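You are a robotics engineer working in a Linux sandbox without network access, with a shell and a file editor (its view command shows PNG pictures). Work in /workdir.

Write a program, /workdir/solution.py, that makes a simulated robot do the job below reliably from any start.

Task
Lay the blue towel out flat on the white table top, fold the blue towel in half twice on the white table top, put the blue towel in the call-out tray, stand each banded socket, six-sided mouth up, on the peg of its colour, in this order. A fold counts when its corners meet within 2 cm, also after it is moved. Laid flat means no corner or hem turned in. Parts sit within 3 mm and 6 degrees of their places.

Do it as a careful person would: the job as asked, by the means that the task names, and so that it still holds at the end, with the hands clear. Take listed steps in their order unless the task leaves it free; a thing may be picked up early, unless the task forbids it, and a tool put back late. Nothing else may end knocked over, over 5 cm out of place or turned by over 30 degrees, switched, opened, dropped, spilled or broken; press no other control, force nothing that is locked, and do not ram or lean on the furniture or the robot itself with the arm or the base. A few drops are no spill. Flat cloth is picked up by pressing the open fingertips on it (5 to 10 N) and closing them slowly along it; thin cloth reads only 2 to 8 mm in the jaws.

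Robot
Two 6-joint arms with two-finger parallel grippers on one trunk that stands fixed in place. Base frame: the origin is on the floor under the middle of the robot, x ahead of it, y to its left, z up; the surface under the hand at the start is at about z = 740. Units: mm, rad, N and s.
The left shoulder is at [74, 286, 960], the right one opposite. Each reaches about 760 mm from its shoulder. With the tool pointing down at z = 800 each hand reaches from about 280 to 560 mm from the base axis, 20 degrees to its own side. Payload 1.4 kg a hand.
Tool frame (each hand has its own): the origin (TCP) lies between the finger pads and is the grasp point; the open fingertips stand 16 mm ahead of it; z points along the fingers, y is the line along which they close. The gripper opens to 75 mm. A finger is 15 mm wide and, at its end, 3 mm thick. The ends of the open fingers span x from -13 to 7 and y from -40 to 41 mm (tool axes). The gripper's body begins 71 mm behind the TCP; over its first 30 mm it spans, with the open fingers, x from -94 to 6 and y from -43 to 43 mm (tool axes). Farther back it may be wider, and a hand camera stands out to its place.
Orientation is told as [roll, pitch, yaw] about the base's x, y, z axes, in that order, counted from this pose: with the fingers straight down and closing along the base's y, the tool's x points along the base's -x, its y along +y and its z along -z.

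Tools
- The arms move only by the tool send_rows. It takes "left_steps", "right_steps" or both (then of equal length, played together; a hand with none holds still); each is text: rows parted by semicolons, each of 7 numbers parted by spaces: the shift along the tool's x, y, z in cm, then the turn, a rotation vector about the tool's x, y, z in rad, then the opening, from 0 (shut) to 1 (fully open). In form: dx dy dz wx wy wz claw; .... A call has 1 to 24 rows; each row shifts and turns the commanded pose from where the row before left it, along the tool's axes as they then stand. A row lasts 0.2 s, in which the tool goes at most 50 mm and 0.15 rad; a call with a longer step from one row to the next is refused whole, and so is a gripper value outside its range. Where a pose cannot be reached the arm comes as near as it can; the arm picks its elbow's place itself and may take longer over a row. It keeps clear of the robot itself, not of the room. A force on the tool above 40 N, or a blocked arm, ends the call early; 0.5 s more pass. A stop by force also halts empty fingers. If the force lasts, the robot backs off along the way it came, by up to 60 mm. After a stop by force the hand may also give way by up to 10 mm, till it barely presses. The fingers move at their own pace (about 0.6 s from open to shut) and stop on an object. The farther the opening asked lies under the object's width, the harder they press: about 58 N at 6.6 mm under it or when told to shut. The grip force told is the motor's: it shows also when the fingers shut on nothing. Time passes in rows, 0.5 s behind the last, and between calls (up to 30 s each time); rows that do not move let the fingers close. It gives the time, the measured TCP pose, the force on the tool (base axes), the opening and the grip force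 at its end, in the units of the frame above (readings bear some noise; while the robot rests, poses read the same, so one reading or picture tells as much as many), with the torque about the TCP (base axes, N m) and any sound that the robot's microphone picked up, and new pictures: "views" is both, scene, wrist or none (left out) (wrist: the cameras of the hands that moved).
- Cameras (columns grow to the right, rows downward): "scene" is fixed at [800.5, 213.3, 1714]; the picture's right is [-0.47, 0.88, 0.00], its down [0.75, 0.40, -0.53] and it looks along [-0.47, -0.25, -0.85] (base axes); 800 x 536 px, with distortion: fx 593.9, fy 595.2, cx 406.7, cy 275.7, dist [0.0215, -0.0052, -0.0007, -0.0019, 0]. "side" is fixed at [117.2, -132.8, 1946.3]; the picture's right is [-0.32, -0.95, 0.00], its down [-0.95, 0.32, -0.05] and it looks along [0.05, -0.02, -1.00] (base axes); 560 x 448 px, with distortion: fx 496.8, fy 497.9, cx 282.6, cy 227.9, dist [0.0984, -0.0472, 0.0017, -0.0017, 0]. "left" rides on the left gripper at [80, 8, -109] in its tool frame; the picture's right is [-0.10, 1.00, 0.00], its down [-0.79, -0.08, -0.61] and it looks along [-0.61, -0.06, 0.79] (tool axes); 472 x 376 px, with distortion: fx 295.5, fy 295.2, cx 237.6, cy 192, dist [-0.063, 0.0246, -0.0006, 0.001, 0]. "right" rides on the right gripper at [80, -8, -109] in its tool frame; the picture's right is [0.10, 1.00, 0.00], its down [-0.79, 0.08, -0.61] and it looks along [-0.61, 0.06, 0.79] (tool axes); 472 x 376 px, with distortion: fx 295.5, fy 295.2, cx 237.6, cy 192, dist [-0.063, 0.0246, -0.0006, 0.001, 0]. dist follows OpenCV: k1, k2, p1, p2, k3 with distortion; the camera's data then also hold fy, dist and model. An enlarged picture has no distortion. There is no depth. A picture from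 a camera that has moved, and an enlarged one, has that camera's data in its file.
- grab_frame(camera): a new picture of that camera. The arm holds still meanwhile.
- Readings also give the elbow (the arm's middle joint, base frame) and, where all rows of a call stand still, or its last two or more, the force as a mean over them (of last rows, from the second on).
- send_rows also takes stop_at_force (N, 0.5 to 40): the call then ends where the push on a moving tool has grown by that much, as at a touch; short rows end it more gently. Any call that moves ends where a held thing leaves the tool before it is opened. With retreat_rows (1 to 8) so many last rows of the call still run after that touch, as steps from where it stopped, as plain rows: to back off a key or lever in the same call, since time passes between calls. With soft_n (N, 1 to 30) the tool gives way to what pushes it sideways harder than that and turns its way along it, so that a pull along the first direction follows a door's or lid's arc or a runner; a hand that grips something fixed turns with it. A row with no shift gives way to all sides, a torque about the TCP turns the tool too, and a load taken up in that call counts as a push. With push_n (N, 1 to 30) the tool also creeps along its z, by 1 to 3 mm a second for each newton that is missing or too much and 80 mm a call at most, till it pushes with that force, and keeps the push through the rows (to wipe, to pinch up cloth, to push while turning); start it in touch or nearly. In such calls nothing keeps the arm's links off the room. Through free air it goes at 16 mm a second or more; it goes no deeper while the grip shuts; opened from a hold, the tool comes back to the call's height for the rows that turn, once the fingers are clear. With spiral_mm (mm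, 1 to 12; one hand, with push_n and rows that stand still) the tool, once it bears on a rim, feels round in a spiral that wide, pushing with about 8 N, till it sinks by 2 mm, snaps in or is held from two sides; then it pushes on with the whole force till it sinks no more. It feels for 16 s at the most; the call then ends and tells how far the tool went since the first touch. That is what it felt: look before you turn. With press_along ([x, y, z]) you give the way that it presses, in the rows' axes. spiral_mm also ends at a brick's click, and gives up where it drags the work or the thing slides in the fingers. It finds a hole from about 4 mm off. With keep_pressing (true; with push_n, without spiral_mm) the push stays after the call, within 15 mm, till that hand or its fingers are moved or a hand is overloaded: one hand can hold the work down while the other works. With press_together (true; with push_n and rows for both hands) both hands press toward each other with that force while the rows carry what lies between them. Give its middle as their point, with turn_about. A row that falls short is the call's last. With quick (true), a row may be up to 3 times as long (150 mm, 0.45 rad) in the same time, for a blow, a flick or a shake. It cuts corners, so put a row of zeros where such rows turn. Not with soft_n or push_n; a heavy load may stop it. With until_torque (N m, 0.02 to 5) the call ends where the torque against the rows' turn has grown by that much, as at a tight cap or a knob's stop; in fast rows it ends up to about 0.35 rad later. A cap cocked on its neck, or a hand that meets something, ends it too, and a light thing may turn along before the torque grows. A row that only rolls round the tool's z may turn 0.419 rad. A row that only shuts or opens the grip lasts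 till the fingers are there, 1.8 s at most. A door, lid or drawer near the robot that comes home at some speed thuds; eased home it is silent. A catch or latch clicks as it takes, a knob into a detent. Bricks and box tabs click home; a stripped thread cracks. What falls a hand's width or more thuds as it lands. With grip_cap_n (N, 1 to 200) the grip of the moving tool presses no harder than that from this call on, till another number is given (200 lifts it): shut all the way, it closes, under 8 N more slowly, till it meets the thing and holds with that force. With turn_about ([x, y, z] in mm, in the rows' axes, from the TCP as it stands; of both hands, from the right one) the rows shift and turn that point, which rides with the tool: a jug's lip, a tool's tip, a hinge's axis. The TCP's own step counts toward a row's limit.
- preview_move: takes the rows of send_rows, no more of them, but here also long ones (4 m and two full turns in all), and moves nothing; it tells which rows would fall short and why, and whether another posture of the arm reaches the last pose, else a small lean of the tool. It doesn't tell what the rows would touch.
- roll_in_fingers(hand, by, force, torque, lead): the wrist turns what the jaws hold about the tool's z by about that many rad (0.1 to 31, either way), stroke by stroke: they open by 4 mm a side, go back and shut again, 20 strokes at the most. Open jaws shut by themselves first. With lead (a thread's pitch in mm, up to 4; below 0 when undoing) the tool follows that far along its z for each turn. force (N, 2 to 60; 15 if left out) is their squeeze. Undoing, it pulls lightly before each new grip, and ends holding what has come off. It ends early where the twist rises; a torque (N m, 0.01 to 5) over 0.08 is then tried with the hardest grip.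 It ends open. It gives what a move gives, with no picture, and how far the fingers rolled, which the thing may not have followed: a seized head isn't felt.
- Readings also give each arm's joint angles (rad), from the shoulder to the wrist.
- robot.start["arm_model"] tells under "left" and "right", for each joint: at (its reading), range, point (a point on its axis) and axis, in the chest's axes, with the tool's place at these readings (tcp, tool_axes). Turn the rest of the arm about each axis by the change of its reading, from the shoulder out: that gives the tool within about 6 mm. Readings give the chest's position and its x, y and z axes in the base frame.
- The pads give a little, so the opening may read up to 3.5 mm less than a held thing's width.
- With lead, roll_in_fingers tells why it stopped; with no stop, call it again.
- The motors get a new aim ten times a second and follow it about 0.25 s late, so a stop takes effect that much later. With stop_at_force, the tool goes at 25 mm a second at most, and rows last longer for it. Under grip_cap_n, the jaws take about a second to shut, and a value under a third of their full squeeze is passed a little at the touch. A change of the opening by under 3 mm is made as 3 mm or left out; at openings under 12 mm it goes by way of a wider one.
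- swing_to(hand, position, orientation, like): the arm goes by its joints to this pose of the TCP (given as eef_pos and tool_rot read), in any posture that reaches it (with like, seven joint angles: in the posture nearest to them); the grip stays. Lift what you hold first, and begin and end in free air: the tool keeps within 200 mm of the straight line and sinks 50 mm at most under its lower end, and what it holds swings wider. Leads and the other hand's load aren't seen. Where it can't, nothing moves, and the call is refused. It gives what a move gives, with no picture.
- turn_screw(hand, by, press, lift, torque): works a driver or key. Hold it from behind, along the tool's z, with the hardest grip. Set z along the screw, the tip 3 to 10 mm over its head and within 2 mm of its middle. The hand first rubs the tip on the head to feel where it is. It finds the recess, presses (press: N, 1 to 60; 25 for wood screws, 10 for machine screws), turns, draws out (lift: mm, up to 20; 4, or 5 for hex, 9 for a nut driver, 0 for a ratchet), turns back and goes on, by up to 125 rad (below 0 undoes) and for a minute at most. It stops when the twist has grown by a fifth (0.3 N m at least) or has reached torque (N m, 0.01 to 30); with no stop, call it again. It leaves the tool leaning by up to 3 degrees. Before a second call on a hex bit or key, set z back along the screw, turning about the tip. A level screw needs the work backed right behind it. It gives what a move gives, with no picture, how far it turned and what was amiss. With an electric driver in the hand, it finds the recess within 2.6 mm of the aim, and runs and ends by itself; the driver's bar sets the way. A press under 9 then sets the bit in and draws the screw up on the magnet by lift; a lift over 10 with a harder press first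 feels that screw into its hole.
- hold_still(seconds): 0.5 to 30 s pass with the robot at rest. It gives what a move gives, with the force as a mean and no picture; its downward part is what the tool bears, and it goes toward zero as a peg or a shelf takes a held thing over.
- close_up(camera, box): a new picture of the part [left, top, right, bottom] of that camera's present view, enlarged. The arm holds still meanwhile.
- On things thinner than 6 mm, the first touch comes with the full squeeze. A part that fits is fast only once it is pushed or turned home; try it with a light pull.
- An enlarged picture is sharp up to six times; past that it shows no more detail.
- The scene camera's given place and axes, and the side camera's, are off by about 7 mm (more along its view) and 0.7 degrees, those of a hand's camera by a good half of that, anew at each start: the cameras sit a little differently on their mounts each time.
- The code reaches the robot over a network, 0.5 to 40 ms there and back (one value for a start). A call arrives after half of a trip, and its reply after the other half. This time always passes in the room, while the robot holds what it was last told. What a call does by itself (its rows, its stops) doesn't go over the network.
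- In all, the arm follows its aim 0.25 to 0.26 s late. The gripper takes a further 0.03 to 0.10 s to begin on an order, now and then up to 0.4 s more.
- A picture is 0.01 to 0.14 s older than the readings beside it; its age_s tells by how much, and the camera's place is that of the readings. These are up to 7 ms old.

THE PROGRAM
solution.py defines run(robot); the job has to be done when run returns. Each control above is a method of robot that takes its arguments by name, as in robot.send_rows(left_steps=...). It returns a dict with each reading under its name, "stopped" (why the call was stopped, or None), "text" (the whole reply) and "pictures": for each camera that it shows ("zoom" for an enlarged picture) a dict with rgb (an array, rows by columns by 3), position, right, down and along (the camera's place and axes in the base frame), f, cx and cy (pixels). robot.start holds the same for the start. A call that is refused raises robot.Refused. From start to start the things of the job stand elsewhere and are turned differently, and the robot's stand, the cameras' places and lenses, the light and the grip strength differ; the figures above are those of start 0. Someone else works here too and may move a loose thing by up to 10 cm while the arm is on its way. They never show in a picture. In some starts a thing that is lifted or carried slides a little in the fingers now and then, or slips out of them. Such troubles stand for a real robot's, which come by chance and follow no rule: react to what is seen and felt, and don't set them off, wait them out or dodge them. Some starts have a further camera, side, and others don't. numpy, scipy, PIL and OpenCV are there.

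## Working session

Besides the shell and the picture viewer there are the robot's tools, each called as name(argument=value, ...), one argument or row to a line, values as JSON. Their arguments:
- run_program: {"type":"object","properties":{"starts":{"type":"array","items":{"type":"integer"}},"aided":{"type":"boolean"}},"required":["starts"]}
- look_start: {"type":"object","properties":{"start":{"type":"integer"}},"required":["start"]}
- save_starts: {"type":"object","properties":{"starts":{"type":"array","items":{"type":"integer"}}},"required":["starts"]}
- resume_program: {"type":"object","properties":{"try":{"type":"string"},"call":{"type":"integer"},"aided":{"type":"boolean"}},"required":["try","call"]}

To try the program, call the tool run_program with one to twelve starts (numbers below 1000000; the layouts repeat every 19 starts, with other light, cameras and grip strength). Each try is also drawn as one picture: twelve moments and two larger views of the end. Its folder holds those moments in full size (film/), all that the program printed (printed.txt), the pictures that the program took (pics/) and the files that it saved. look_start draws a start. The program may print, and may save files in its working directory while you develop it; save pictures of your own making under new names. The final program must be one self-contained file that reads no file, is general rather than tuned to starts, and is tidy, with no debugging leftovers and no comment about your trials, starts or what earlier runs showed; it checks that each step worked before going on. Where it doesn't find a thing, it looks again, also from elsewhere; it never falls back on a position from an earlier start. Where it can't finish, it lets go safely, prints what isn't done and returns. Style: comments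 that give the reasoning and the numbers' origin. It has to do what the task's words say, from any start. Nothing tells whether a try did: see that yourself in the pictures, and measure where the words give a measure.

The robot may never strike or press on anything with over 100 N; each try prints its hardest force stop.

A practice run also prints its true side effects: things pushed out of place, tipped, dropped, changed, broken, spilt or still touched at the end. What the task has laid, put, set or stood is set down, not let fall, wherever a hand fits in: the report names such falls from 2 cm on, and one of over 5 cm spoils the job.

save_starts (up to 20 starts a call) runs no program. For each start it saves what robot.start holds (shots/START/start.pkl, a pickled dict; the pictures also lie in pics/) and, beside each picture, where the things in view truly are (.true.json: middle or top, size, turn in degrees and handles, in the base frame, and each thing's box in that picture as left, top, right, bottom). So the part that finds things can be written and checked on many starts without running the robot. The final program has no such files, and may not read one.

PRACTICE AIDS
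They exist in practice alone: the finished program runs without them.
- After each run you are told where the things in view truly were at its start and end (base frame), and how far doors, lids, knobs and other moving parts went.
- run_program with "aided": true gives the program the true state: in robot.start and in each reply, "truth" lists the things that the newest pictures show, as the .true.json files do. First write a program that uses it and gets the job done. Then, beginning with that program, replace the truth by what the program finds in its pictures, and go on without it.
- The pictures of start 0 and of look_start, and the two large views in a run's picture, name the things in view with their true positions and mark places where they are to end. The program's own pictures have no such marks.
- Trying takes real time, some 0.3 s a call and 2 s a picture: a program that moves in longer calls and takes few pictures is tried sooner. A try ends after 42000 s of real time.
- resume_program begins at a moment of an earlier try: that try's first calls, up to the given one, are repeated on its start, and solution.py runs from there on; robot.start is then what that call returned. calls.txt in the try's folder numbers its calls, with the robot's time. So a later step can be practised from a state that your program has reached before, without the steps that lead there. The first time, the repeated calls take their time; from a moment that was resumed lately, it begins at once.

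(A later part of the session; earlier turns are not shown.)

```bash
cd /workdir; cat src/60_towel.py; cat dev/p51.py; cat dev/p49.py; cat dev/q.py
```

```text
# ----------------------------------------------------------------------------------------------
# Taking hold of the towel and letting it go
# ----------------------------------------------------------------------------------------------

PINCH_OPENING = 48.0  # the towel is stiff: between fingers much closer than 40 mm it does not buckle up
PINCH_FORCE = 7.0     # the task asks for 5 to 10 N
WIPE_FORCE = 2.5      # enough to draw the whole towel along
INSET = 9.0           # of the fingertips from the outline
HELD = INSET + 1.5 + PINCH_OPENING  # from the hem to where the cloth leaves the inner finger
SET_DOWN = 8.0        # height of the fingers' ends over the cloth's bed when they let go
SLOW = 60.0           # mm/s near things: the arm stops 0.25 s late, and at this pace stays well under 100 N
ARM_GAP = 60.0
FOREARM_HALF = 60.0   # half of the arm's widest link, from pictures
LONGEST_HANG = 500.0  # held this high near a corner, the towel clears the tray and the sockets


class Cloth:
    def __init__(self, shop):
        self.shop, self.rig, self.lane = shop, shop.rig, shop.lane
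        self.middle = shop.lane.place(TOWEL_SHORT / 2, 100)

    def park(self, hands=HANDS):
        """A hem can catch on a fingertip and would then be dragged along. So hands that come from the cloth
        first rise straight up, till the towel's own weight strips it off."""
        rig = self.rig
        low = [hand for hand in hands if rig.tip(hand)[2] < TABLE_Z + 120]
        if low:
            rig.jaws.update({hand: FULL_OPENING for hand in low})
            rig.move({hand: [rig.within_reach(hand, at_height(rig.tip(hand), TABLE_Z + up), rig.axes(hand), margin=0.25)
                             for up in (150, 250, 340)] for hand in low}, speed=240)
        rig.park(hands)

    def survey(self, park=True):
        """The towel's outlines, the one seen most from above first. A hand looks too if the fixed cameras
        do not show all of it, or if there is only the one that looks at a slant."""
        rig = self.rig
        if park:
            self.park()
        for half in (340, 520):
            square = [self.middle + (x, y, 0) for x in (-half, half) for y in (-half, half)]
            outlines = self.outlines_in([rig.look_at(name, square) for name in rig.fixed], half + 100)
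            whole = [o for o in outlines if self.in_full_view(o)]
            if whole or not park:
                break
        if park and (not whole or len(rig.fixed) < 2):
            whole = self.look_from_above(outlines) + whole
        if not (whole or outlines):
            raise GiveUp('the towel was not found')
        outlines = sorted(whole or outlines, key=lambda o: -unit(o.view.p - o.middle)[2])
        self.middle = outlines[0].middle
        return outlines

    def look_from_above(self, outlines):
        """The nearer hand takes pictures from high up, till they cover the towel and its surroundings.
        Returns the outline in their mosaic as a list of one, or of none if that does not show it all."""
        def steeply_seen(view, points):
            return rig.clear_of_fingers(hand, view, points) & (dist(points, view.p) < 0.8 * (view.p[2] - CLOTH_Z))

        rig, pieces, found = self.rig, [], []
        self.middle = outlines[0].middle if outlines else self.middle
        hand = min(HANDS, key=lambda hand: dist(self.middle, SHOULDER[hand]))
        plan = Plan(at_height(self.middle, CLOTH_Z), 440, 1.0)
        spots, poses = plan.points()[::20, ::20].reshape(-1, 3), rig.lookouts(hand, self.middle)
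        worths = np.array([steeply_seen(view, spots) * (1 - dist(spots, view.p) / 1000) for view in (rig.outlook_from(hand, *pose) for pose in poses)])
        while len(pieces) < 6:
            rims = [outline.rim[::20] for outline in found + outlines]
            gains = worths @ (dist(spots[:, None], np.vstack(rims)).min(1) < 35 if rims else np.ones(len(spots)))
            if gains.max() < 2:
                break
            rig.move({hand: rig.way_to(hand, *poses[gains.argmax()])}, speed=240, rest=1)
            view = rig.look(hand)
            worths[gains.argmax()] = worths[:, steeply_seen(view, spots)] = 0
            pieces.append((view, steeply_seen(view, plan.points())))
            found = self.outlines_in([mosaic(plan, pieces)], 440)
        log('mosaic', hand, len(poses), [fmt(view.p) for view, _ in pieces])
        rig.park([hand])
        return [o for o in found if np.isfinite([o.view.sample(o.rim + 6 * toward(k * np.pi / 2)) for k in range(4)]).all()]

    def outlines_in(self, views, half):
        return [o for o in (Outline(view, self.middle, half, self.shop.rail.covers) for view in views) if o.found]

    def in_full_view(self, outline):
        arms = np.vstack([self.rig.body(hand, *self.rig.pose(hand)) for hand in HANDS])
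        view, rim = outline.view, outline.rim[::10]
        sights = (rim - view.p) / np.linalg.norm(rim - view.p, axis=1, keepdims=True)
        return view.shows(rim, 3).all() and np.linalg.norm(np.cross(sights[:, None], arms - view.p), axis=-1).min() > FOREARM_HALF

    def holds(self, hand):
        return self.rig.jaws[hand] == 0 and self.rig.opening(hand) > 0.7  # empty jaws read 0, cloth 1.3 mm or more

    def plan_pinch(self, outline, hand, corner, yaw):
        """Cost, aim, spot and tool axes of the best pinch at a corner, or None if it is out of reach.

        The ridge should run along `yaw`, where the cloth will be pulled taut; it then leaves no pleat.
        """
        rig, best = self.rig, None
        for turn in (0, 0.25, -0.25, 0.5, -0.5, 0.8, -0.8, 1.2, -1.2, 1.57):
            for flip in (0, np.pi):
                cost = 40 * abs(turn) + 8 * flip
                spot = outline.pinch_spot(corner, aim(yaw + turn), PINCH_OPENING, INSET, self.shop.free_for_fingers)
                if spot is None or (best and cost + dist(spot, corner) >= best[0]):
                    continue
                deeper = spot + np.outer(range(0, 41 if chest_gap(spot) < 110 else 1, 10), AHEAD)  # next to the chest, it may have to be
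                spot, lean = next(((spot, lean) for spot in deeper
                                   for lean in [rig.least_lean(hand, [spot, spot + 40 * UP], yaw + turn + flip)] if lean is not None), (None, None))
                if spot is None:
                    continue
                R = aim(yaw + turn + flip, lean)
                cost += dist(spot, corner) + 25 * abs(lean)
                if (best is None or cost < best[0]) and min(rig.arm_gap({hand: (spot + up * UP, R)}) for up in (0, 65, 130)) > ARM_GAP:
                    best = cost, spot if dist(spot, deeper[0]) > 5 else corner, spot, R
        return best

    def hover(self, hand, spot, R, height):
        """Brings the open hand over a spot. Returns its camera's view, or None if it did not get there."""
        rig = self.rig
        rig.jaws[hand] = FULL_OPENING
        over = rig.within_reach(hand, at_height(spot, TABLE_Z) + height * R[:, 2] / R[2, 2], R)
        rig.move({hand: rig.way_to(hand, *over)}, speed=240, rest=1)
        return rig.look(hand) if rig.reached(hand, over[0]) else None

    def aim_at_corner(self, hand, corner, spot, R, opening, inset):
        """The hand's own camera settles the last millimetres. None if the towel no longer lies as it was seen."""
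        view = self.hover(hand, spot, R, 65)
        near = view and Outline(view, spot, 130, self.shop.rail.covers, least_area=1200, bridge=31)  # sheen leaves pale streaks
        exact = near.pinch_spot(corner, R, opening, inset, self.shop.free_for_fingers) if near and near.found else None
        pose = exact is not None and self.rig.within_reach(hand, at_height(exact, self.shop.bed(exact)), R, margin=0.04)
        return pose if pose and np.linalg.norm(pose[0] - spot) < max(30, 0.65 * opening) else None

    def pinch_corners(self, grips):
        """Takes the cloth at corners: {hand: (aim, spot, axes)}. Where layers lie on each other, it takes a wider and firmer pinch."""
        for opening, inset, force in ((PINCH_OPENING, INSET, PINCH_FORCE), (56.0, 14.0, 10.0), (72.0, 12.0, 15.0)):
            poses = {}
            for hand in [hand for hand in grips if not self.holds(hand)]:
                poses[hand] = self.aim_at_corner(hand, *grips[hand], opening, inset)
                if poses[hand] is None:
                    return False
            if not poses or self.close_on(poses, opening, force):
                return True
        return False

    def aim_at(self, outline, poses, height):
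        """Corrects poses on the flat or folded towel by the hands' cameras, which see its hems from `height`.
        None if the towel no longer lies as it was seen."""
        exact = {}
        for hand, (spot, R) in poses.items():
            view = self.hover(hand, spot, R, height / R[2, 2] ** 2)  # a leaning camera sees the table only far ahead
            spot = view and outline.as_seen(spot, view, lambda points: self.rig.clear_of_fingers(hand, view, points))
            if spot is None:
                return None
            exact[hand] = at_height(spot, TABLE_Z), R
        return exact

    def pressing(self, hands, force):
        down = unit(sum(self.rig.axes(hand).T @ -UP for hand in hands))
        return dict(push_n=force, press_along=down.tolist())

    def slide_jaws(self, hands, opening, force, motion=lambda a, b: np.zeros(6)):
        """Opens or shuts fingertips that press on the cloth, 6 mm a row. `motion` gives the hand's shift
        and turn in the base's axes while the opening goes from a to b."""
        rig = self.rig
        rig.jaws.update({hand: opening for hand in hands})
        for _ in range(5):  # a ridge that buckles between the fingers can pass for a loss and end the call
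            now = max(rig.opening(hand) for hand in hands)
            openings = np.r_[np.linspace(now, opening, int(abs(opening - now) / 6) + 2), [opening] * 3]
            rows = {hand: [] for hand in hands}
            for hand in hands:
                R = rig.axes(hand)
                for a, b in zip(openings, openings[1:]):
                    shift, turn = np.split(motion(a, b), 2)
                    rows[hand].append(np.r_[R.T @ shift / 10, R.T @ turn, a / FULL_OPENING])  # the arm lags the jaws by a row
                    R = rot(turn) @ R
            if LOST not in (rig.send(rows, **self.pressing(hands, force)) or ''):
                break

    def touch_down(self, poses, opening, force, thick=2.0):
        rig, hands = self.rig, list(poses)
        rig.jaws.update({hand: opening for hand in hands})
        for height, speed in ((45, 150), (thick + 12, SLOW), (thick + 5, SLOW)):  # each step makes good what the last one fell short of
            goals = {hand: [(spot + height * UP, R)] for hand, (spot, R) in poses.items()}
            if rig.move(goals, speed=speed) or not all(rig.reached(hand, goals[hand][0][0]) for hand in hands):
                return False
        for hand in hands:
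            rig.set_jaws(hand, [opening] * 8, **self.pressing([hand], force))
        return True

    def close_on(self, poses, opening=PINCH_OPENING, force=PINCH_FORCE, thick=2.0, **motion):
        if not self.touch_down(poses, opening, force, thick):
            return False
        rig = self.rig
        self.slide_jaws(list(poses), 0, force, **motion)
        return self.carry({hand: [(at_height(rig.tip(hand), spot[2] + 25 + thick), rig.axes(hand) if motion else R)]
                           for hand, (spot, R) in poses.items()}, speed=100)

    def carry(self, paths, **options):
        """Moves hands that hold cloth. Tells whether they got there and all still hold it."""
        for attempt in range(6):
            stopped = self.rig.move(paths, **options)
            if not (stopped and (LOST in stopped or stopped == FELL_SHORT and attempt < 2) and all(map(self.holds, paths))):
                break
            # A ridge that settles in the jaws can pass for a loss and end the call; go on from there.
            passed = min(np.linalg.norm([pose[0] - self.rig.tip(hand) for pose in path], axis=1).argmin() for hand, path in paths.items())
            paths = {hand: path[passed:] for hand, path in paths.items()}
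        return not stopped and all(map(self.holds, paths))

    def let_go(self, hands, along=np.zeros(3), opening=PINCH_OPENING):
        """Opens the fingers. Moving by half the opening meanwhile keeps the trailing finger at rest;
        a tilted hand also rises, or its lower finger would sink onto the cloth and drag it."""
        rig = self.rig
        rig.jaws.update({hand: opening for hand in hands})
        rig.move({hand: [(rig.tip(hand) + (along + abs(rig.axes(hand)[2, 1]) * UP) * opening / 2, rig.axes(hand))] for hand in hands}, speed=SLOW, rest=2)
        rig.shift(hands, UP * 50, speed=120)

    def back_off(self, hand):
        """Opens the fingers and draws them out of the cloth the way they point."""
        self.rig.set_jaws(hand, [30] * 2)
        self.rig.shift(hand, -90 * self.rig.axes(hand)[:, 2], speed=120)

    def wipe(self, steps):
        """Both hands press lightly on the near corners and draw them toward the robot and apart.

        A step is (toward, apart, opening). Pressing harder, the fingertips would stick to the table.
        """
        rig, lane = self.rig, self.lane
        rig.jaws.update({hand: steps[-1][2] for hand in HANDS})
        rig.send({hand: [np.r_[rig.axes(hand).T @ (way * apart * lane.side - near * lane.out) / 10, 0, 0, 0, gap / FULL_OPENING]
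                         for near, apart, gap in steps] for hand, way in zip(HANDS, (-1, 1))}, **self.pressing(HANDS, WIPE_FORCE))
        rig.move({hand: [(rig.tip(hand) + by, rig.axes(hand)) for by in (20 * UP, 60 * UP + 20 * lane.out)] for hand in HANDS}, speed=120)

    def put_down(self):
        """Draws whatever is still held onto the lane in a line, so that nothing falls and no heap forms."""
        rig, lane = self.rig, self.lane
        if all(map(self.holds, HANDS)) and np.linalg.norm(rig.tip('left') - rig.tip('right')) < 220:  # too close to move side by side
            self.back_off('left')
        hands = [hand for hand in HANDS if self.holds(hand)]
        self.park([hand for hand in HANDS if hand not in hands])
        for _ in range(2 if hands else 0):
            paths = {}
            for hand in hands:
                tip, way = rig.tip(hand), []
                if tip[2] > TABLE_Z + 60 or lane.gap(tip) > 30:
                    side = np.clip((tip - lane.origin) @ lane.side, 15, TOWEL_LONG)
                    first, last = (side, side) if len(hands) == 2 else (60, 400) if hand == 'right' else (120, 15)
                    high = np.clip(tip[2] - TABLE_Z, 220 if lane.gap(tip) < 30 else LONGEST_HANG, LONGEST_HANG)
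                    way = [at_height(tip, TABLE_Z + high), lane.place(240, first, high), lane.place(240, first, min(high, 380))]
                    tip = lane.place(60, last)
                paths[hand] = rig.carry_poses(hand, way + [at_height(tip, CLOTH_Z + 2 * SET_DOWN)], yaw_of(rig.axes(hand)))
            if self.carry(paths, speed=150) or all(rig.tip(hand)[2] < TABLE_Z + 60 for hand in hands if self.holds(hand)):
                break
        if hands:
            self.let_go(hands)
            self.middle = lane.place(TOWEL_SHORT / 2, TOWEL_LONG / 2)

    def hem_poses(self, span, way, left_way=None):
        """Poses that lead the hem between the hands along (out, up) over the lane; the left end may lag."""
        rig, lane, inset = self.rig, self.lane, 15.0
        line = rig.tip('right') - rig.tip('left')
        turn = wrap(heading(lane.side) - heading(line)) if dist(line, [0, 0]) > 150 else 0.0
        left_way = left_way or way
        sides = np.sqrt(span ** 2 - (np.subtract(way, left_way) ** 2).sum(1))
        return {'left': rig.carry_poses('left', [lane.place(out, inset, up) for out, up in left_way], heading(lane.side)),
                'right': rig.carry_poses('right', [lane.place(out, inset + side, up) for (out, up), side in zip(way, sides)],
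                                         yaw_of(rig.axes('right')) + turn)}
def run(robot):
    print('clock', robot.start['clock'], loud=True)
def lay_in(self, span, q):
    first = self.lane.depth
    last = max(first - 290, 90)
    touch = first - last - 190
    way = [(first, DROP + 40), (first, DROP + 18), (first - touch, DROP - 30), (last + 40, 62), (last, 50)]
    if not q.get('over') and not self.carry(self.hem_poses(span, way), speed=130):
        return False
    down = self.hem_poses(span, [(last + 15, SET_DOWN)])
    for hand, [(tip, R)] in down.items():
        lean = self.rig.least_lean(hand, [tip, tip - 50 * self.lane.out], yaw_of(R))
        down[hand] = [(tip, R if lean is None else trailing(aim(yaw_of(R), lean), -self.lane.out, q.get('tilt', 0.07)))]
    if not self.carry(down, speed=SLOW):
        return False
    tell(self, 'down')
    opening = q.get('opening', 56)
    if q.get('force'):
        self.rig.set_jaws(HANDS, [0] * 8, **self.pressing(HANDS, q['force']))
        self.slide_jaws(HANDS, opening, q['force'], lambda a, b: np.r_[q.get('follow', 0) * (a - b) / 2 * self.lane.out, 0, 0, 0])
        tell(self, 'spread')
        self.rig.set_jaws(HANDS, [opening] * 4, **self.pressing(HANDS, WIPE_FORCE))
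        rest = np.mean([(self.rig.tip(h) - self.lane.origin) @ self.lane.out for h in HANDS]) - (last - 53)
        self.wipe([(rest / 10, 1.2, opening)] * 10)
    else:
        self.rig.set_jaws(HANDS, [0] * 8, **self.pressing(HANDS, WIPE_FORCE + 0.5))
        self.wipe([(opening / 16, 0, opening * k / 8) for k in range(1, 9)] + [(5, 1.5, opening)] * 8)
    tell(self, 'wiped')
def tell(t, what):
    lane = t.lane; A = np.array([lane.out, lane.side, UP]); snap(t, what); c = (true_corners(False) - lane.origin) @ A.T
    print(what, Dbg.n, fmt(c), 'sides %.0f %.0f' % (dist(c[0], c[1]), dist(c[2], c[3])), 'tips', fmt([(t.rig.tip(h) - lane.origin) @ A.T for h in HANDS]), 'top', Dbg.truth['blue towel']['top_z'], loud=True)
@guarded
def run(robot):
    rig, shop, q = restore(robot); t = Towel(shop)
    lay_in(t, q['span'], q)
"""q.py RUN CALL "k=v,..." ... : queue experiments"""
import sys, pickle, time
for i, a in enumerate(sys.argv[3:] or ['']):
    pickle.dump(dict(run=sys.argv[1], call=int(sys.argv[2]), **eval('dict(%s)' % a)), open('/workdir/tmp/queue/%.3f_%d.pkl' % (time.time(), i), 'wb'))
```

```bash
cd /workdir; cat src/64_fold.py
```

```text
# ----------------------------------------------------------------------------------------------
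# Planning the folds and the way into the tray
# ----------------------------------------------------------------------------------------------

PACKET_LONG, PACKET_WIDE = TOWEL_LONG / 2, TOWEL_SHORT / 2
# Outlines of a well-folded towel, as measured: folded once, folded twice, and lying in the bay, 4 mm nearer to the cameras.
STRIP, PACKET, PACKET_IN_BAY = (434.0, 145.0), (217.0, 151.0), (222.0, 152.0)
END_INSET = 22.0  # from the short hems to the pinches of the first fold
HALF_DROP = (TOWEL_SHORT - PINCH_OPENING) / 2  # how far the halves hang under these pinches
CREASE_GRIP, CREASE_OPENING = (25.0, 7.5), 45.0  # for the second fold: from the short hem and from the first crease
# The second fold's half circle: degrees, height, tilt, and what is added to the radius. It starts slack, so that the
# cloth buckles and is not dragged. It ends high, as the whole weight of the upper half would draw the lower one along.
PAGE_TURN = ((20, 60, 0.0, -8), (35, 60, 0.2, -8), (50, 50, 0.4, -8), *((angle, 45, 0.4, 0) for angle in range(65, 141, 15)),
             (155, 55, 0.4, 0), (169, 55, 0.4, 2), (174.5, 35, 0.4, 2), (177.5, 15, 0.4, 3))
SPINE_OPENING, SPINE_DEEP = 36.0, 13.0  # from some 20 mm on, the inner finger pleats the top layer and draws it off the others
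TRAILER = 110.0  # from the grip on the spine to the middle of what drags on the table
SCOOP_LEANS = (0.0, 0.1, -0.1, 0.2, -0.2, 0.3, -0.3, 0.4, -0.4, 0.5, 0.6)


def scoop_axes(yaw, lean, facing, layers, opening):
    """Tilted so that the outer fingertip runs on the table while the inner one bears on the layers."""
    return trailing(aim(yaw, lean), facing, layers / max(opening, 11.5))


class Bed:
    """Where the folded towel lies: from the first crease's left end, `along` that crease and `out` to the hems."""

    def __init__(self, corner, along, length=TOWEL_LONG):
        self.corner, self.along, self.out, self.length = at_height(corner, TABLE_Z), along, np.cross(UP, along), length

    def place(self, along, out, up=0.0):
        return self.corner + along * self.along + out * self.out + up * UP


class FoldPlans:
    """The hands' ways for a bed. Each plan comes with its strain: about the radians by which the arms'
    reach keeps the hands off their best poses, and infinity where there is no way."""

    def __init__(self, shop):
        self.shop, self.rig = shop, shop.rig

    def best_bed(self):
        """The bed on which all three steps strain least. Swinging the hanging towel round would shift its halves."""
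        shop, choices = self.shop, []
        for out, side, turn in product(range(45, 130, 15), range(-160, 50, 20), (-0.15, 0, 0.15)):
            bed = Bed(shop.lane.place(out, side), rot(turn * UP) @ shop.lane.side)
            corner = np.array([toward(angle) for angle in np.radians(np.arange(30, 151, 10))]) * np.hypot(PACKET_LONG + 10, PACKET_WIDE)
            swept = np.array([bed.place(along, out) for along in np.linspace(-10, TOWEL_LONG + 10, 9) for out in (-5, 60, 120, 190)]
                             + [bed.place(PACKET_LONG + along, out) for along, out, _ in corner])
            if shop.gap(swept).min() > 15 and shop.edge.depth(swept).min() > 10:
                choices.append((self.first_fold(bed)[0] + abs(turn) + abs(side) / 1000, bed))
        best = (np.inf, None)
        for strain, bed in sorted(choices, key=lambda choice: choice[0]):
            strain += self.page_turn(Bed(bed.place(0, -12), bed.along))[0] if strain < best[0] else 0  # the crease may land this much nearer
            strain += self.into_tray(Bed(bed.place(PACKET_LONG, 0), bed.along))[0] if strain < best[0] else 0
            best = min(best, (strain, bed), key=lambda choice: choice[0])
        if best[1] is None:
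            raise GiveUp('there is no place on the table where the hands can fold the towel')
        log('bed', '%.2f' % best[0], fmt(best[1].corner), '%.0f' % np.degrees(heading(best[1].along)))
        return best[1]

    def first_fold(self, bed, leans=(0.4, 0.2)):
        """Strain and poses that lower the hanging halves and draw them toward the robot, crease first.

        The fingers trail where the arm needs that for its reach.
        """
        paths, strain = {}, 0.0
        for hand, along, lean in zip(HANDS, (END_INSET, TOWEL_LONG - END_INSET), leans):
            paths[hand], R = [], aim(heading(bed.along), lean)
            for out, up in ((190, HALF_DROP + 37), (186, HALF_DROP + 12), (136, HALF_DROP - 16), (36, 24), (16, SET_DOWN + 2)):
                tip = bed.place(along, out, up)
                trail = next((t for t in np.arange(0, 0.9, 0.1) if self.rig.room(hand, tip, trailing(R, -bed.out, t)) > 0.05), None)
                if trail is None:
                    return np.inf, None
                paths[hand].append((tip, trailing(R, -bed.out, trail)))
                strain += trail / 6
        return strain, paths

    @staticmethod
    def half_circle(bed, lean):
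        """Poses that lead the crease's left end round its middle to the right end. The fingers lean only at the start."""
        poses = []
        for angle, up, tilt, more in PAGE_TURN:
            spoke = rot(-np.radians(angle) * UP) @ -bed.along
            tip = bed.place(bed.length / 2, 0, up) + (bed.length / 2 - CREASE_GRIP[0] + more) * spoke
            poses.append((tip, trailing(aim(heading(spoke), lean * max(1 - angle / 140, 0)), np.cross(spoke, UP), tilt)))
        return poses

    def page_turn(self, bed):
        """Strain, and the right hand's lean at the crease's left end."""
        for lean in SCOOP_LEANS:
            scoop = [(bed.place(*CREASE_GRIP, up), scoop_axes(heading(-bed.along), lean, -bed.out, 3, CREASE_OPENING)) for up in (0, 30, 60, 100)]
            if all(self.rig.room('right', *pose) > 0.08 for pose in scoop + self.half_circle(bed, lean)):
                return 2 * abs(lean), lean
        return np.inf, None

    def drag_way(self, packet):
        """The fingers' way with the spine, from the packet's left end over the tray's near rim into the bay.

        The packet follows like a trailer. Lists the fingers' place and the packet's heading.
        """
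        forward, step = self.shop.into_bay(), 10.0
        # The way keeps to the left, the first crease's side, so that the loose corners stay off the bay's wall.
        wall = at_height(self.shop.rail.place(BAY_CENTRE) - BAY_HALF[1] * forward + 8 * np.cross(UP, forward), TABLE_Z)
        tip, course = packet.place(SPINE_DEEP + 15, PACKET_WIDE / 2), heading(-packet.along)
        tail, way, last = tip + TRAILER * packet.along, [], PACKET_LONG - SPINE_DEEP + 20
        while (tip - wall) @ forward < last and len(way) < 150:
            ahead = wall + ((tip - wall) @ forward + 70) * forward
            course += np.clip(wrap(heading(ahead - tip) - course), -step / 80, step / 80)
            tip = tip + step * toward(course)
            tail = tip - TRAILER * unit(tip - tail)
            # The rim is 28 mm high, and the spine droops beside the fingers.
            up = np.interp((tip - wall) @ forward, [-110, -45, 20, 90, last - 20, last], [28, 48, 56, 52, 42, 26])
            way.append((tip + up * UP, heading(tip - tail)))
        return way[::-1][::4][::-1]

    def into_tray(self, packet):
        """Strain, hand, spot and yaw and lean for the scoop, and poses into the bay."""
        rig, shop, way, best = self.rig, self.shop, self.drag_way(packet), (np.inf, None, None, None)
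        tails = np.array([tip - TRAILER * toward(course) for tip, course in way])
        crossing = np.abs(shop.rail.tray_gap(tails) - 60).argmin()
        strain = 2 * abs(wrap(way[crossing][1] - heading(shop.into_bay()))) + sum(dist(tails, place).min() < 115 for place in shop.sockets.values())
        spot, facing = packet.place(SPINE_DEEP - SPINE_OPENING / 2, PACKET_WIDE / 2), -packet.along
        for hand, turn in product(HANDS, (-np.pi / 2, np.pi / 2)):
            yaw = heading(facing) + turn
            for lean in SCOOP_LEANS:
                first, last = (scoop_axes(yaw, lean, facing, 4, opening) for opening in (SPINE_OPENING, 0))
                if min(rig.room(hand, spot, first), rig.room(hand, spot + 120 * UP, first), rig.room(hand, spot - 45 * facing, last)) > 0.06:
                    steps = [self.drawing(hand, tip, course, turn) for tip, course in way]
                    best = min(best, (strain + 2 * abs(lean) + max(off for off, _ in steps), hand, (spot, yaw, lean), [pose for _, pose in steps]),
                               key=lambda choice: choice[0])
                    break
        return best

    def drawing(self, hand, tip, course, turn):
        """Strain and pose of a hand that draws the packet. It leans outward and lags in its turn as its reach needs."""
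        tipping = np.cross(unit(at_height(tip - SHOULDER[hand], 0)), UP)
        for lean, lag in sorted(product(np.arange(0, 1.25, 0.1), np.arange(-0.6, 0.61, 0.15)), key=lambda off: np.abs(off).sum()):
            R = rot(tipping * lean) @ trailing(aim(course + turn + lag), toward(course), 0.3)
            if self.rig.room(hand, tip, R, 0) > 0.05:
                return lean + abs(lag), (tip, R)
        return np.inf, None


# ----------------------------------------------------------------------------------------------
# Folding the towel and putting it in the tray
# ----------------------------------------------------------------------------------------------

class Towel(Laying):
    def __init__(self, shop):
        super().__init__(shop)
        self.plans = FoldPlans(shop)
        self.along = shop.lane.side  # the way that the towel's long hems run
        self.strip, self.retries = STRIP, 0

    def fold_into_tray(self):
        """Takes the towel from state to state. A step that has left it as it lay is tried again;
        if that does not help, or if a step has spoilt it, it is laid out anew."""
        steps = self.fold_lengthwise, self.fold_across, self.put_in_tray
        states = (self.is_flat,
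                  lambda outline: self.is_folded(outline, self.strip),
                  lambda outline: self.is_folded(outline, PACKET),
                  self.is_in_tray)
        outline, done = self.lay_out(False), 0
        while done < len(steps):
            made = steps[done](outline)
            self.put_down()
            outline = self.survey()[0]
            log('STEP', done, made); fold_data(self, done + made)
            if made and states[done + 1](outline):
                done, self.retries = done + 1, 0
            elif self.retries < 2 and states[done](outline):
                self.retries += 1
            else:
                outline, done, self.retries = self.lay_out(True), 0, 0

    def fold_lengthwise(self, outline):
        """Both hands pinch the towel along its middle and lift it: the ridge becomes the crease,
        and the halves hang corner to corner. Then it is laid on the table again."""
        rig, bed = self.rig, self.plans.best_bed()
        box = outline.rectangle(self.lane.side)
        ends = np.array([box[0] + box[3], box[1] + box[2]]) / 2
        along = unit(ends[1] - ends[0])
        self.strip = np.maximum(STRIP, [dist(*ends), 0])  # a mosaic can show the towel a little too long
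        spots = ends + np.outer([END_INSET, -END_INSET], along)
        # A hand keeps one lean all the way, so as not to wring the crease.
        leans = [[lean for lean in np.arange(0, 0.81, 0.05) if all(rig.room(hand, spot + up * UP, aim(heading(along), lean)) > 0.06 for up in (0, 90))]
                 for hand, spot in zip(HANDS, spots)]
        strain, leans = min(((self.plans.first_fold(bed, pair)[0] + sum(pair), pair) for pair in product(*leans)), default=(np.inf, None))
        log('fold1', strain, leans)
        grips = strain < np.inf and self.aim_at(outline, {hand: (spot, aim(heading(along), lean)) for hand, spot, lean in zip(HANDS, spots, leans)}, 100)
        if not (grips and self.close_on(grips)):
            return False
        if not self.carry({hand: [(at_height(rig.tip(hand), CLOTH_Z + HALF_DROP + 40), rig.axes(hand))] for hand in HANDS}, speed=100):
            return False
        spare = dist(*spots) - (TOWEL_LONG - 2 * END_INSET)
        paths = self.plans.first_fold(bed, leans)[1]
        paths['right'] = [(tip + spare * bed.along, R) for tip, R in paths['right']]
        if not self.carry(paths, speed=100):
            return False
        self.let_go(HANDS, -bed.out)
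        self.middle, self.along = bed.place(TOWEL_LONG / 2, PACKET_WIDE / 2), bed.along
        return True

    def bed_of(self, outline):
        """Set by the far corners, so that a fold across the bed's middle brings these together."""
        box = outline.rectangle(self.along)
        along = unit(box[2] - box[3])
        return Bed(box[0], along, (box[2] + box[3] - 2 * box[0]) @ along)

    def scoop(self, hand, spot, yaw, lean, facing, layers, opening):
        """Takes all layers at a folded edge: the inner finger pins them while the outer one runs under them
        from the bare table. The hand follows by half of the jaws' stroke, which keeps the inner finger at rest."""
        def motion(a, b):
            before, after = (scoop_axes(yaw, lean, facing, layers, gap) for gap in (a, b))
            return np.r_[(b - a) / 2 * facing, rotvec(after @ before.T)]

        return self.close_on({hand: (spot, scoop_axes(yaw, lean, facing, layers, opening))}, opening, 7.5, 2.0 * layers, motion=motion)

    def fold_across(self, outline):
        """The right hand scoops up the crease at the left end, and turns that half over like a page.

        The crease is stiff and leads the rest of the half round with it, so the layers stay as they lie.
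        The hand's own camera first finds both of the crease's ends.
        """
        seen = self.bed_of(outline)
        lean, ends = self.plans.page_turn(seen)[1], []
        log('fold2', fmt(seen.corner), '%.0f' % np.degrees(heading(seen.along)), lean, '%.0f' % seen.length)
        if lean is None:
            return False
        for along, R in ((seen.length - CREASE_GRIP[0], trailing(aim(heading(seen.along)), -seen.out, 0.2)),
                         (CREASE_GRIP[0], scoop_axes(heading(-seen.along), lean, -seen.out, 3, CREASE_OPENING))):
            exact = self.aim_at(outline, {'right': (seen.place(along, CREASE_GRIP[1]), R)}, 120)
            if exact is None:
                return False
            ends.append(exact['right'][0])
        along = unit(ends[0] - ends[1])
        bed = Bed(Bed(ends[1], along).place(*np.negative(CREASE_GRIP)), along, dist(*ends) + 2 * CREASE_GRIP[0])
        if not self.scoop('right', ends[1], heading(-along), lean, -bed.out, 3, CREASE_OPENING):
            return False
        snap(self, 'scooped', seen)
        poses = self.plans.half_circle(bed, lean)
        if not (self.carry({'right': poses[:-2]}, speed=80) and self.carry({'right': poses[-2:]}, speed=SLOW)):
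            return False
        snap(self, 'turned')
        self.let_go(['right'], -bed.out, 34.0)
        self.middle, self.along = bed.place(1.5 * PACKET_LONG, PACKET_WIDE / 2), bed.along
        return True

    def put_in_tray(self, outline):
        """Scoops up the packet's spine and draws it over the rim. The rest stays flat, so the layers keep their places."""
        rig = self.rig
        self.shop.follow_tray()
        packet, forward = self.bed_of(outline), self.shop.into_bay()
        _, hand, grip, poses = self.plans.into_tray(packet)
        log('into tray', hand, '%.2f' % _, grip and grip[2])
        if hand is None:
            return False
        spot, yaw, lean = grip
        spot = spot + 3 * self.retries * packet.along  # a spine that got away is taken deeper
        exact = self.aim_at(outline, {hand: (spot, scoop_axes(yaw, lean, -packet.along, 4, SPINE_OPENING))}, 120)
        if not (exact and self.scoop(hand, exact[hand][0], yaw, lean, -packet.along, 4, SPINE_OPENING)):
            return False
        snap(self, 'scooped')
        if not self.carry({hand: poses}, speed=80):
            return False
        snap(self, 'dragged')
        R = rig.axes(hand)
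        ahead = 25 * R[:, 1] * np.sign(R[:, 1] @ forward)
        rig.jaws[hand] = 50.0  # the outer finger makes way for the spine to unroll, and must not sink in doing so
        rig.shift(hand, at_height(ahead, abs(ahead[2])), speed=SLOW, rest=2)
        rig.shift(hand, 20 * UP - 50 * R[:, 2], speed=SLOW)
        self.middle, self.along = poses[-1][0] - 70 * forward, -forward
        return True

    def is_folded(self, outline, size):
        """Layers that miss each other by the task's 20 mm make a side 10 mm too long. A corner that is turned in
        leaves the outline blunt, or shows as a line on the layers under it."""
        box = outline.rectangle(self.along)
        over = dist(box, np.roll(box, -1, 0)) - np.tile(size, 2)
        blunt = dist(box[:, None], outline.rim).min(1)
        log('folded? over', fmt(over), 'blunt', fmt(blunt), 'area %.3f' % (outline.area / np.prod(size)), 'line %.3f' % outline.sharpest_line(box[2]))
        return np.abs(over).max() < 8.5 and blunt.max() < 16 and outline.area < 1.07 * np.prod(size) and outline.sharpest_line(box[2]) < 0.033

    def is_in_tray(self, outline):
        self.shop.follow_tray()
        rail = self.shop.rail
        beyond = (np.abs(rail.local(outline.rim) - BAY_CENTRE)[:, :2] - BAY_HALF).max()
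        log('beyond the bay %.0f' % beyond)
        return self.is_folded(outline, PACKET_IN_BAY) and beyond < 8
```

run_program(
  starts=[2],
  aided=true,
)

```text
start 2: the program ran to its end; ended at 0 s after 0 calls; force stops 0; side effects: none; picture: runs/149_start2/film.png
truly, at the start (base frame, mm): blue towel middle [380.0, 92.0, 767.0], its own corners [[462.0, 195.0, 753.0], [400.0, 82.0, 741.0], [299.0, -4.0, 742.0], [324.0, 102.0, 741.0]], 16% lying open; white table top top [500.0, -170.0, 740.0], turned 90.0 degrees; call-out tray top [479.0, 380.0, 744.0], turned -90.0 degrees; red banded socket middle [196.0, 151.0, 755.0], turned 7.0 degrees; blue banded socket middle [246.0, 448.0, 755.0], turned 126.0 degrees; green banded socket middle [198.0, 424.0, 755.0], turned -66.0 degrees; yellow banded socket middle [247.0, 384.0, 755.0], turned -179.0 degrees; purple banded socket middle [266.0, 524.0, 755.0], turned -11.0 degrees; orange banded socket middle [204.0, 477.0, 755.0], turned -163.0 degrees; white banded socket middle [264.0, 282.0, 755.0], turned -129.0 degrees; black banded socket middle [192.0, 309.0, 755.0], turned 75.0 degrees; pink banded socket middle [246.0, 113.0, 755.0], turned -145.0 degrees; call-out tray middle [445.0, 380.0, 754.0], turned -90.0 degrees
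truly, at the end (base frame, mm): blue towel middle [380.0, 92.0, 767.0], its own corners [[462.0, 195.0, 753.0], [400.0, 82.0, 741.0], [299.0, -4.0, 742.0], [324.0, 102.0, 741.0]], 16% lying open; white table top top [500.0, -170.0, 740.0], turned 90.0 degrees; call-out tray top [479.0, 380.0, 744.0], turned -90.0 degrees; red banded socket middle [196.0, 151.0, 755.0], turned 7.0 degrees; blue banded socket middle [246.0, 448.0, 755.0], turned 126.0 degrees; green banded socket middle [198.0, 424.0, 755.0], turned -66.0 degrees; yellow banded socket middle [247.0, 384.0, 755.0], turned -179.0 degrees; purple banded socket middle [266.0, 524.0, 755.0], turned -11.0 degrees; orange banded socket middle [204.0, 477.0, 755.0], turned -163.0 degrees; white banded socket middle [264.0, 282.0, 755.0], turned -129.0 degrees; black banded socket middle [192.0, 309.0, 755.0], turned 75.0 degrees; pink banded socket middle [246.0, 113.0, 755.0], turned -145.0 degrees; call-out tray middle [445.0, 380.0, 754.0], turned -90.0 degrees
clock 0.0
```

```bash
cd /workdir; ls runs | sed 's/_start.*//' | sort -u | tail -30 | tr '\n' ' '; nproc; free -g; df -h . | tail -1
```

```text
119 120 121 122 123 124 125 126 128 129 130 131 132 133 134 135 136 137 138 139 140 141 142 143 144 145 146 147 148 149 2
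               total        used        free      shared  buff/cache   available
Mem:               3           0           3           0           0           3
Swap:              0           0           0
/dev/vda        252G  4.2G   77G   6% /
```

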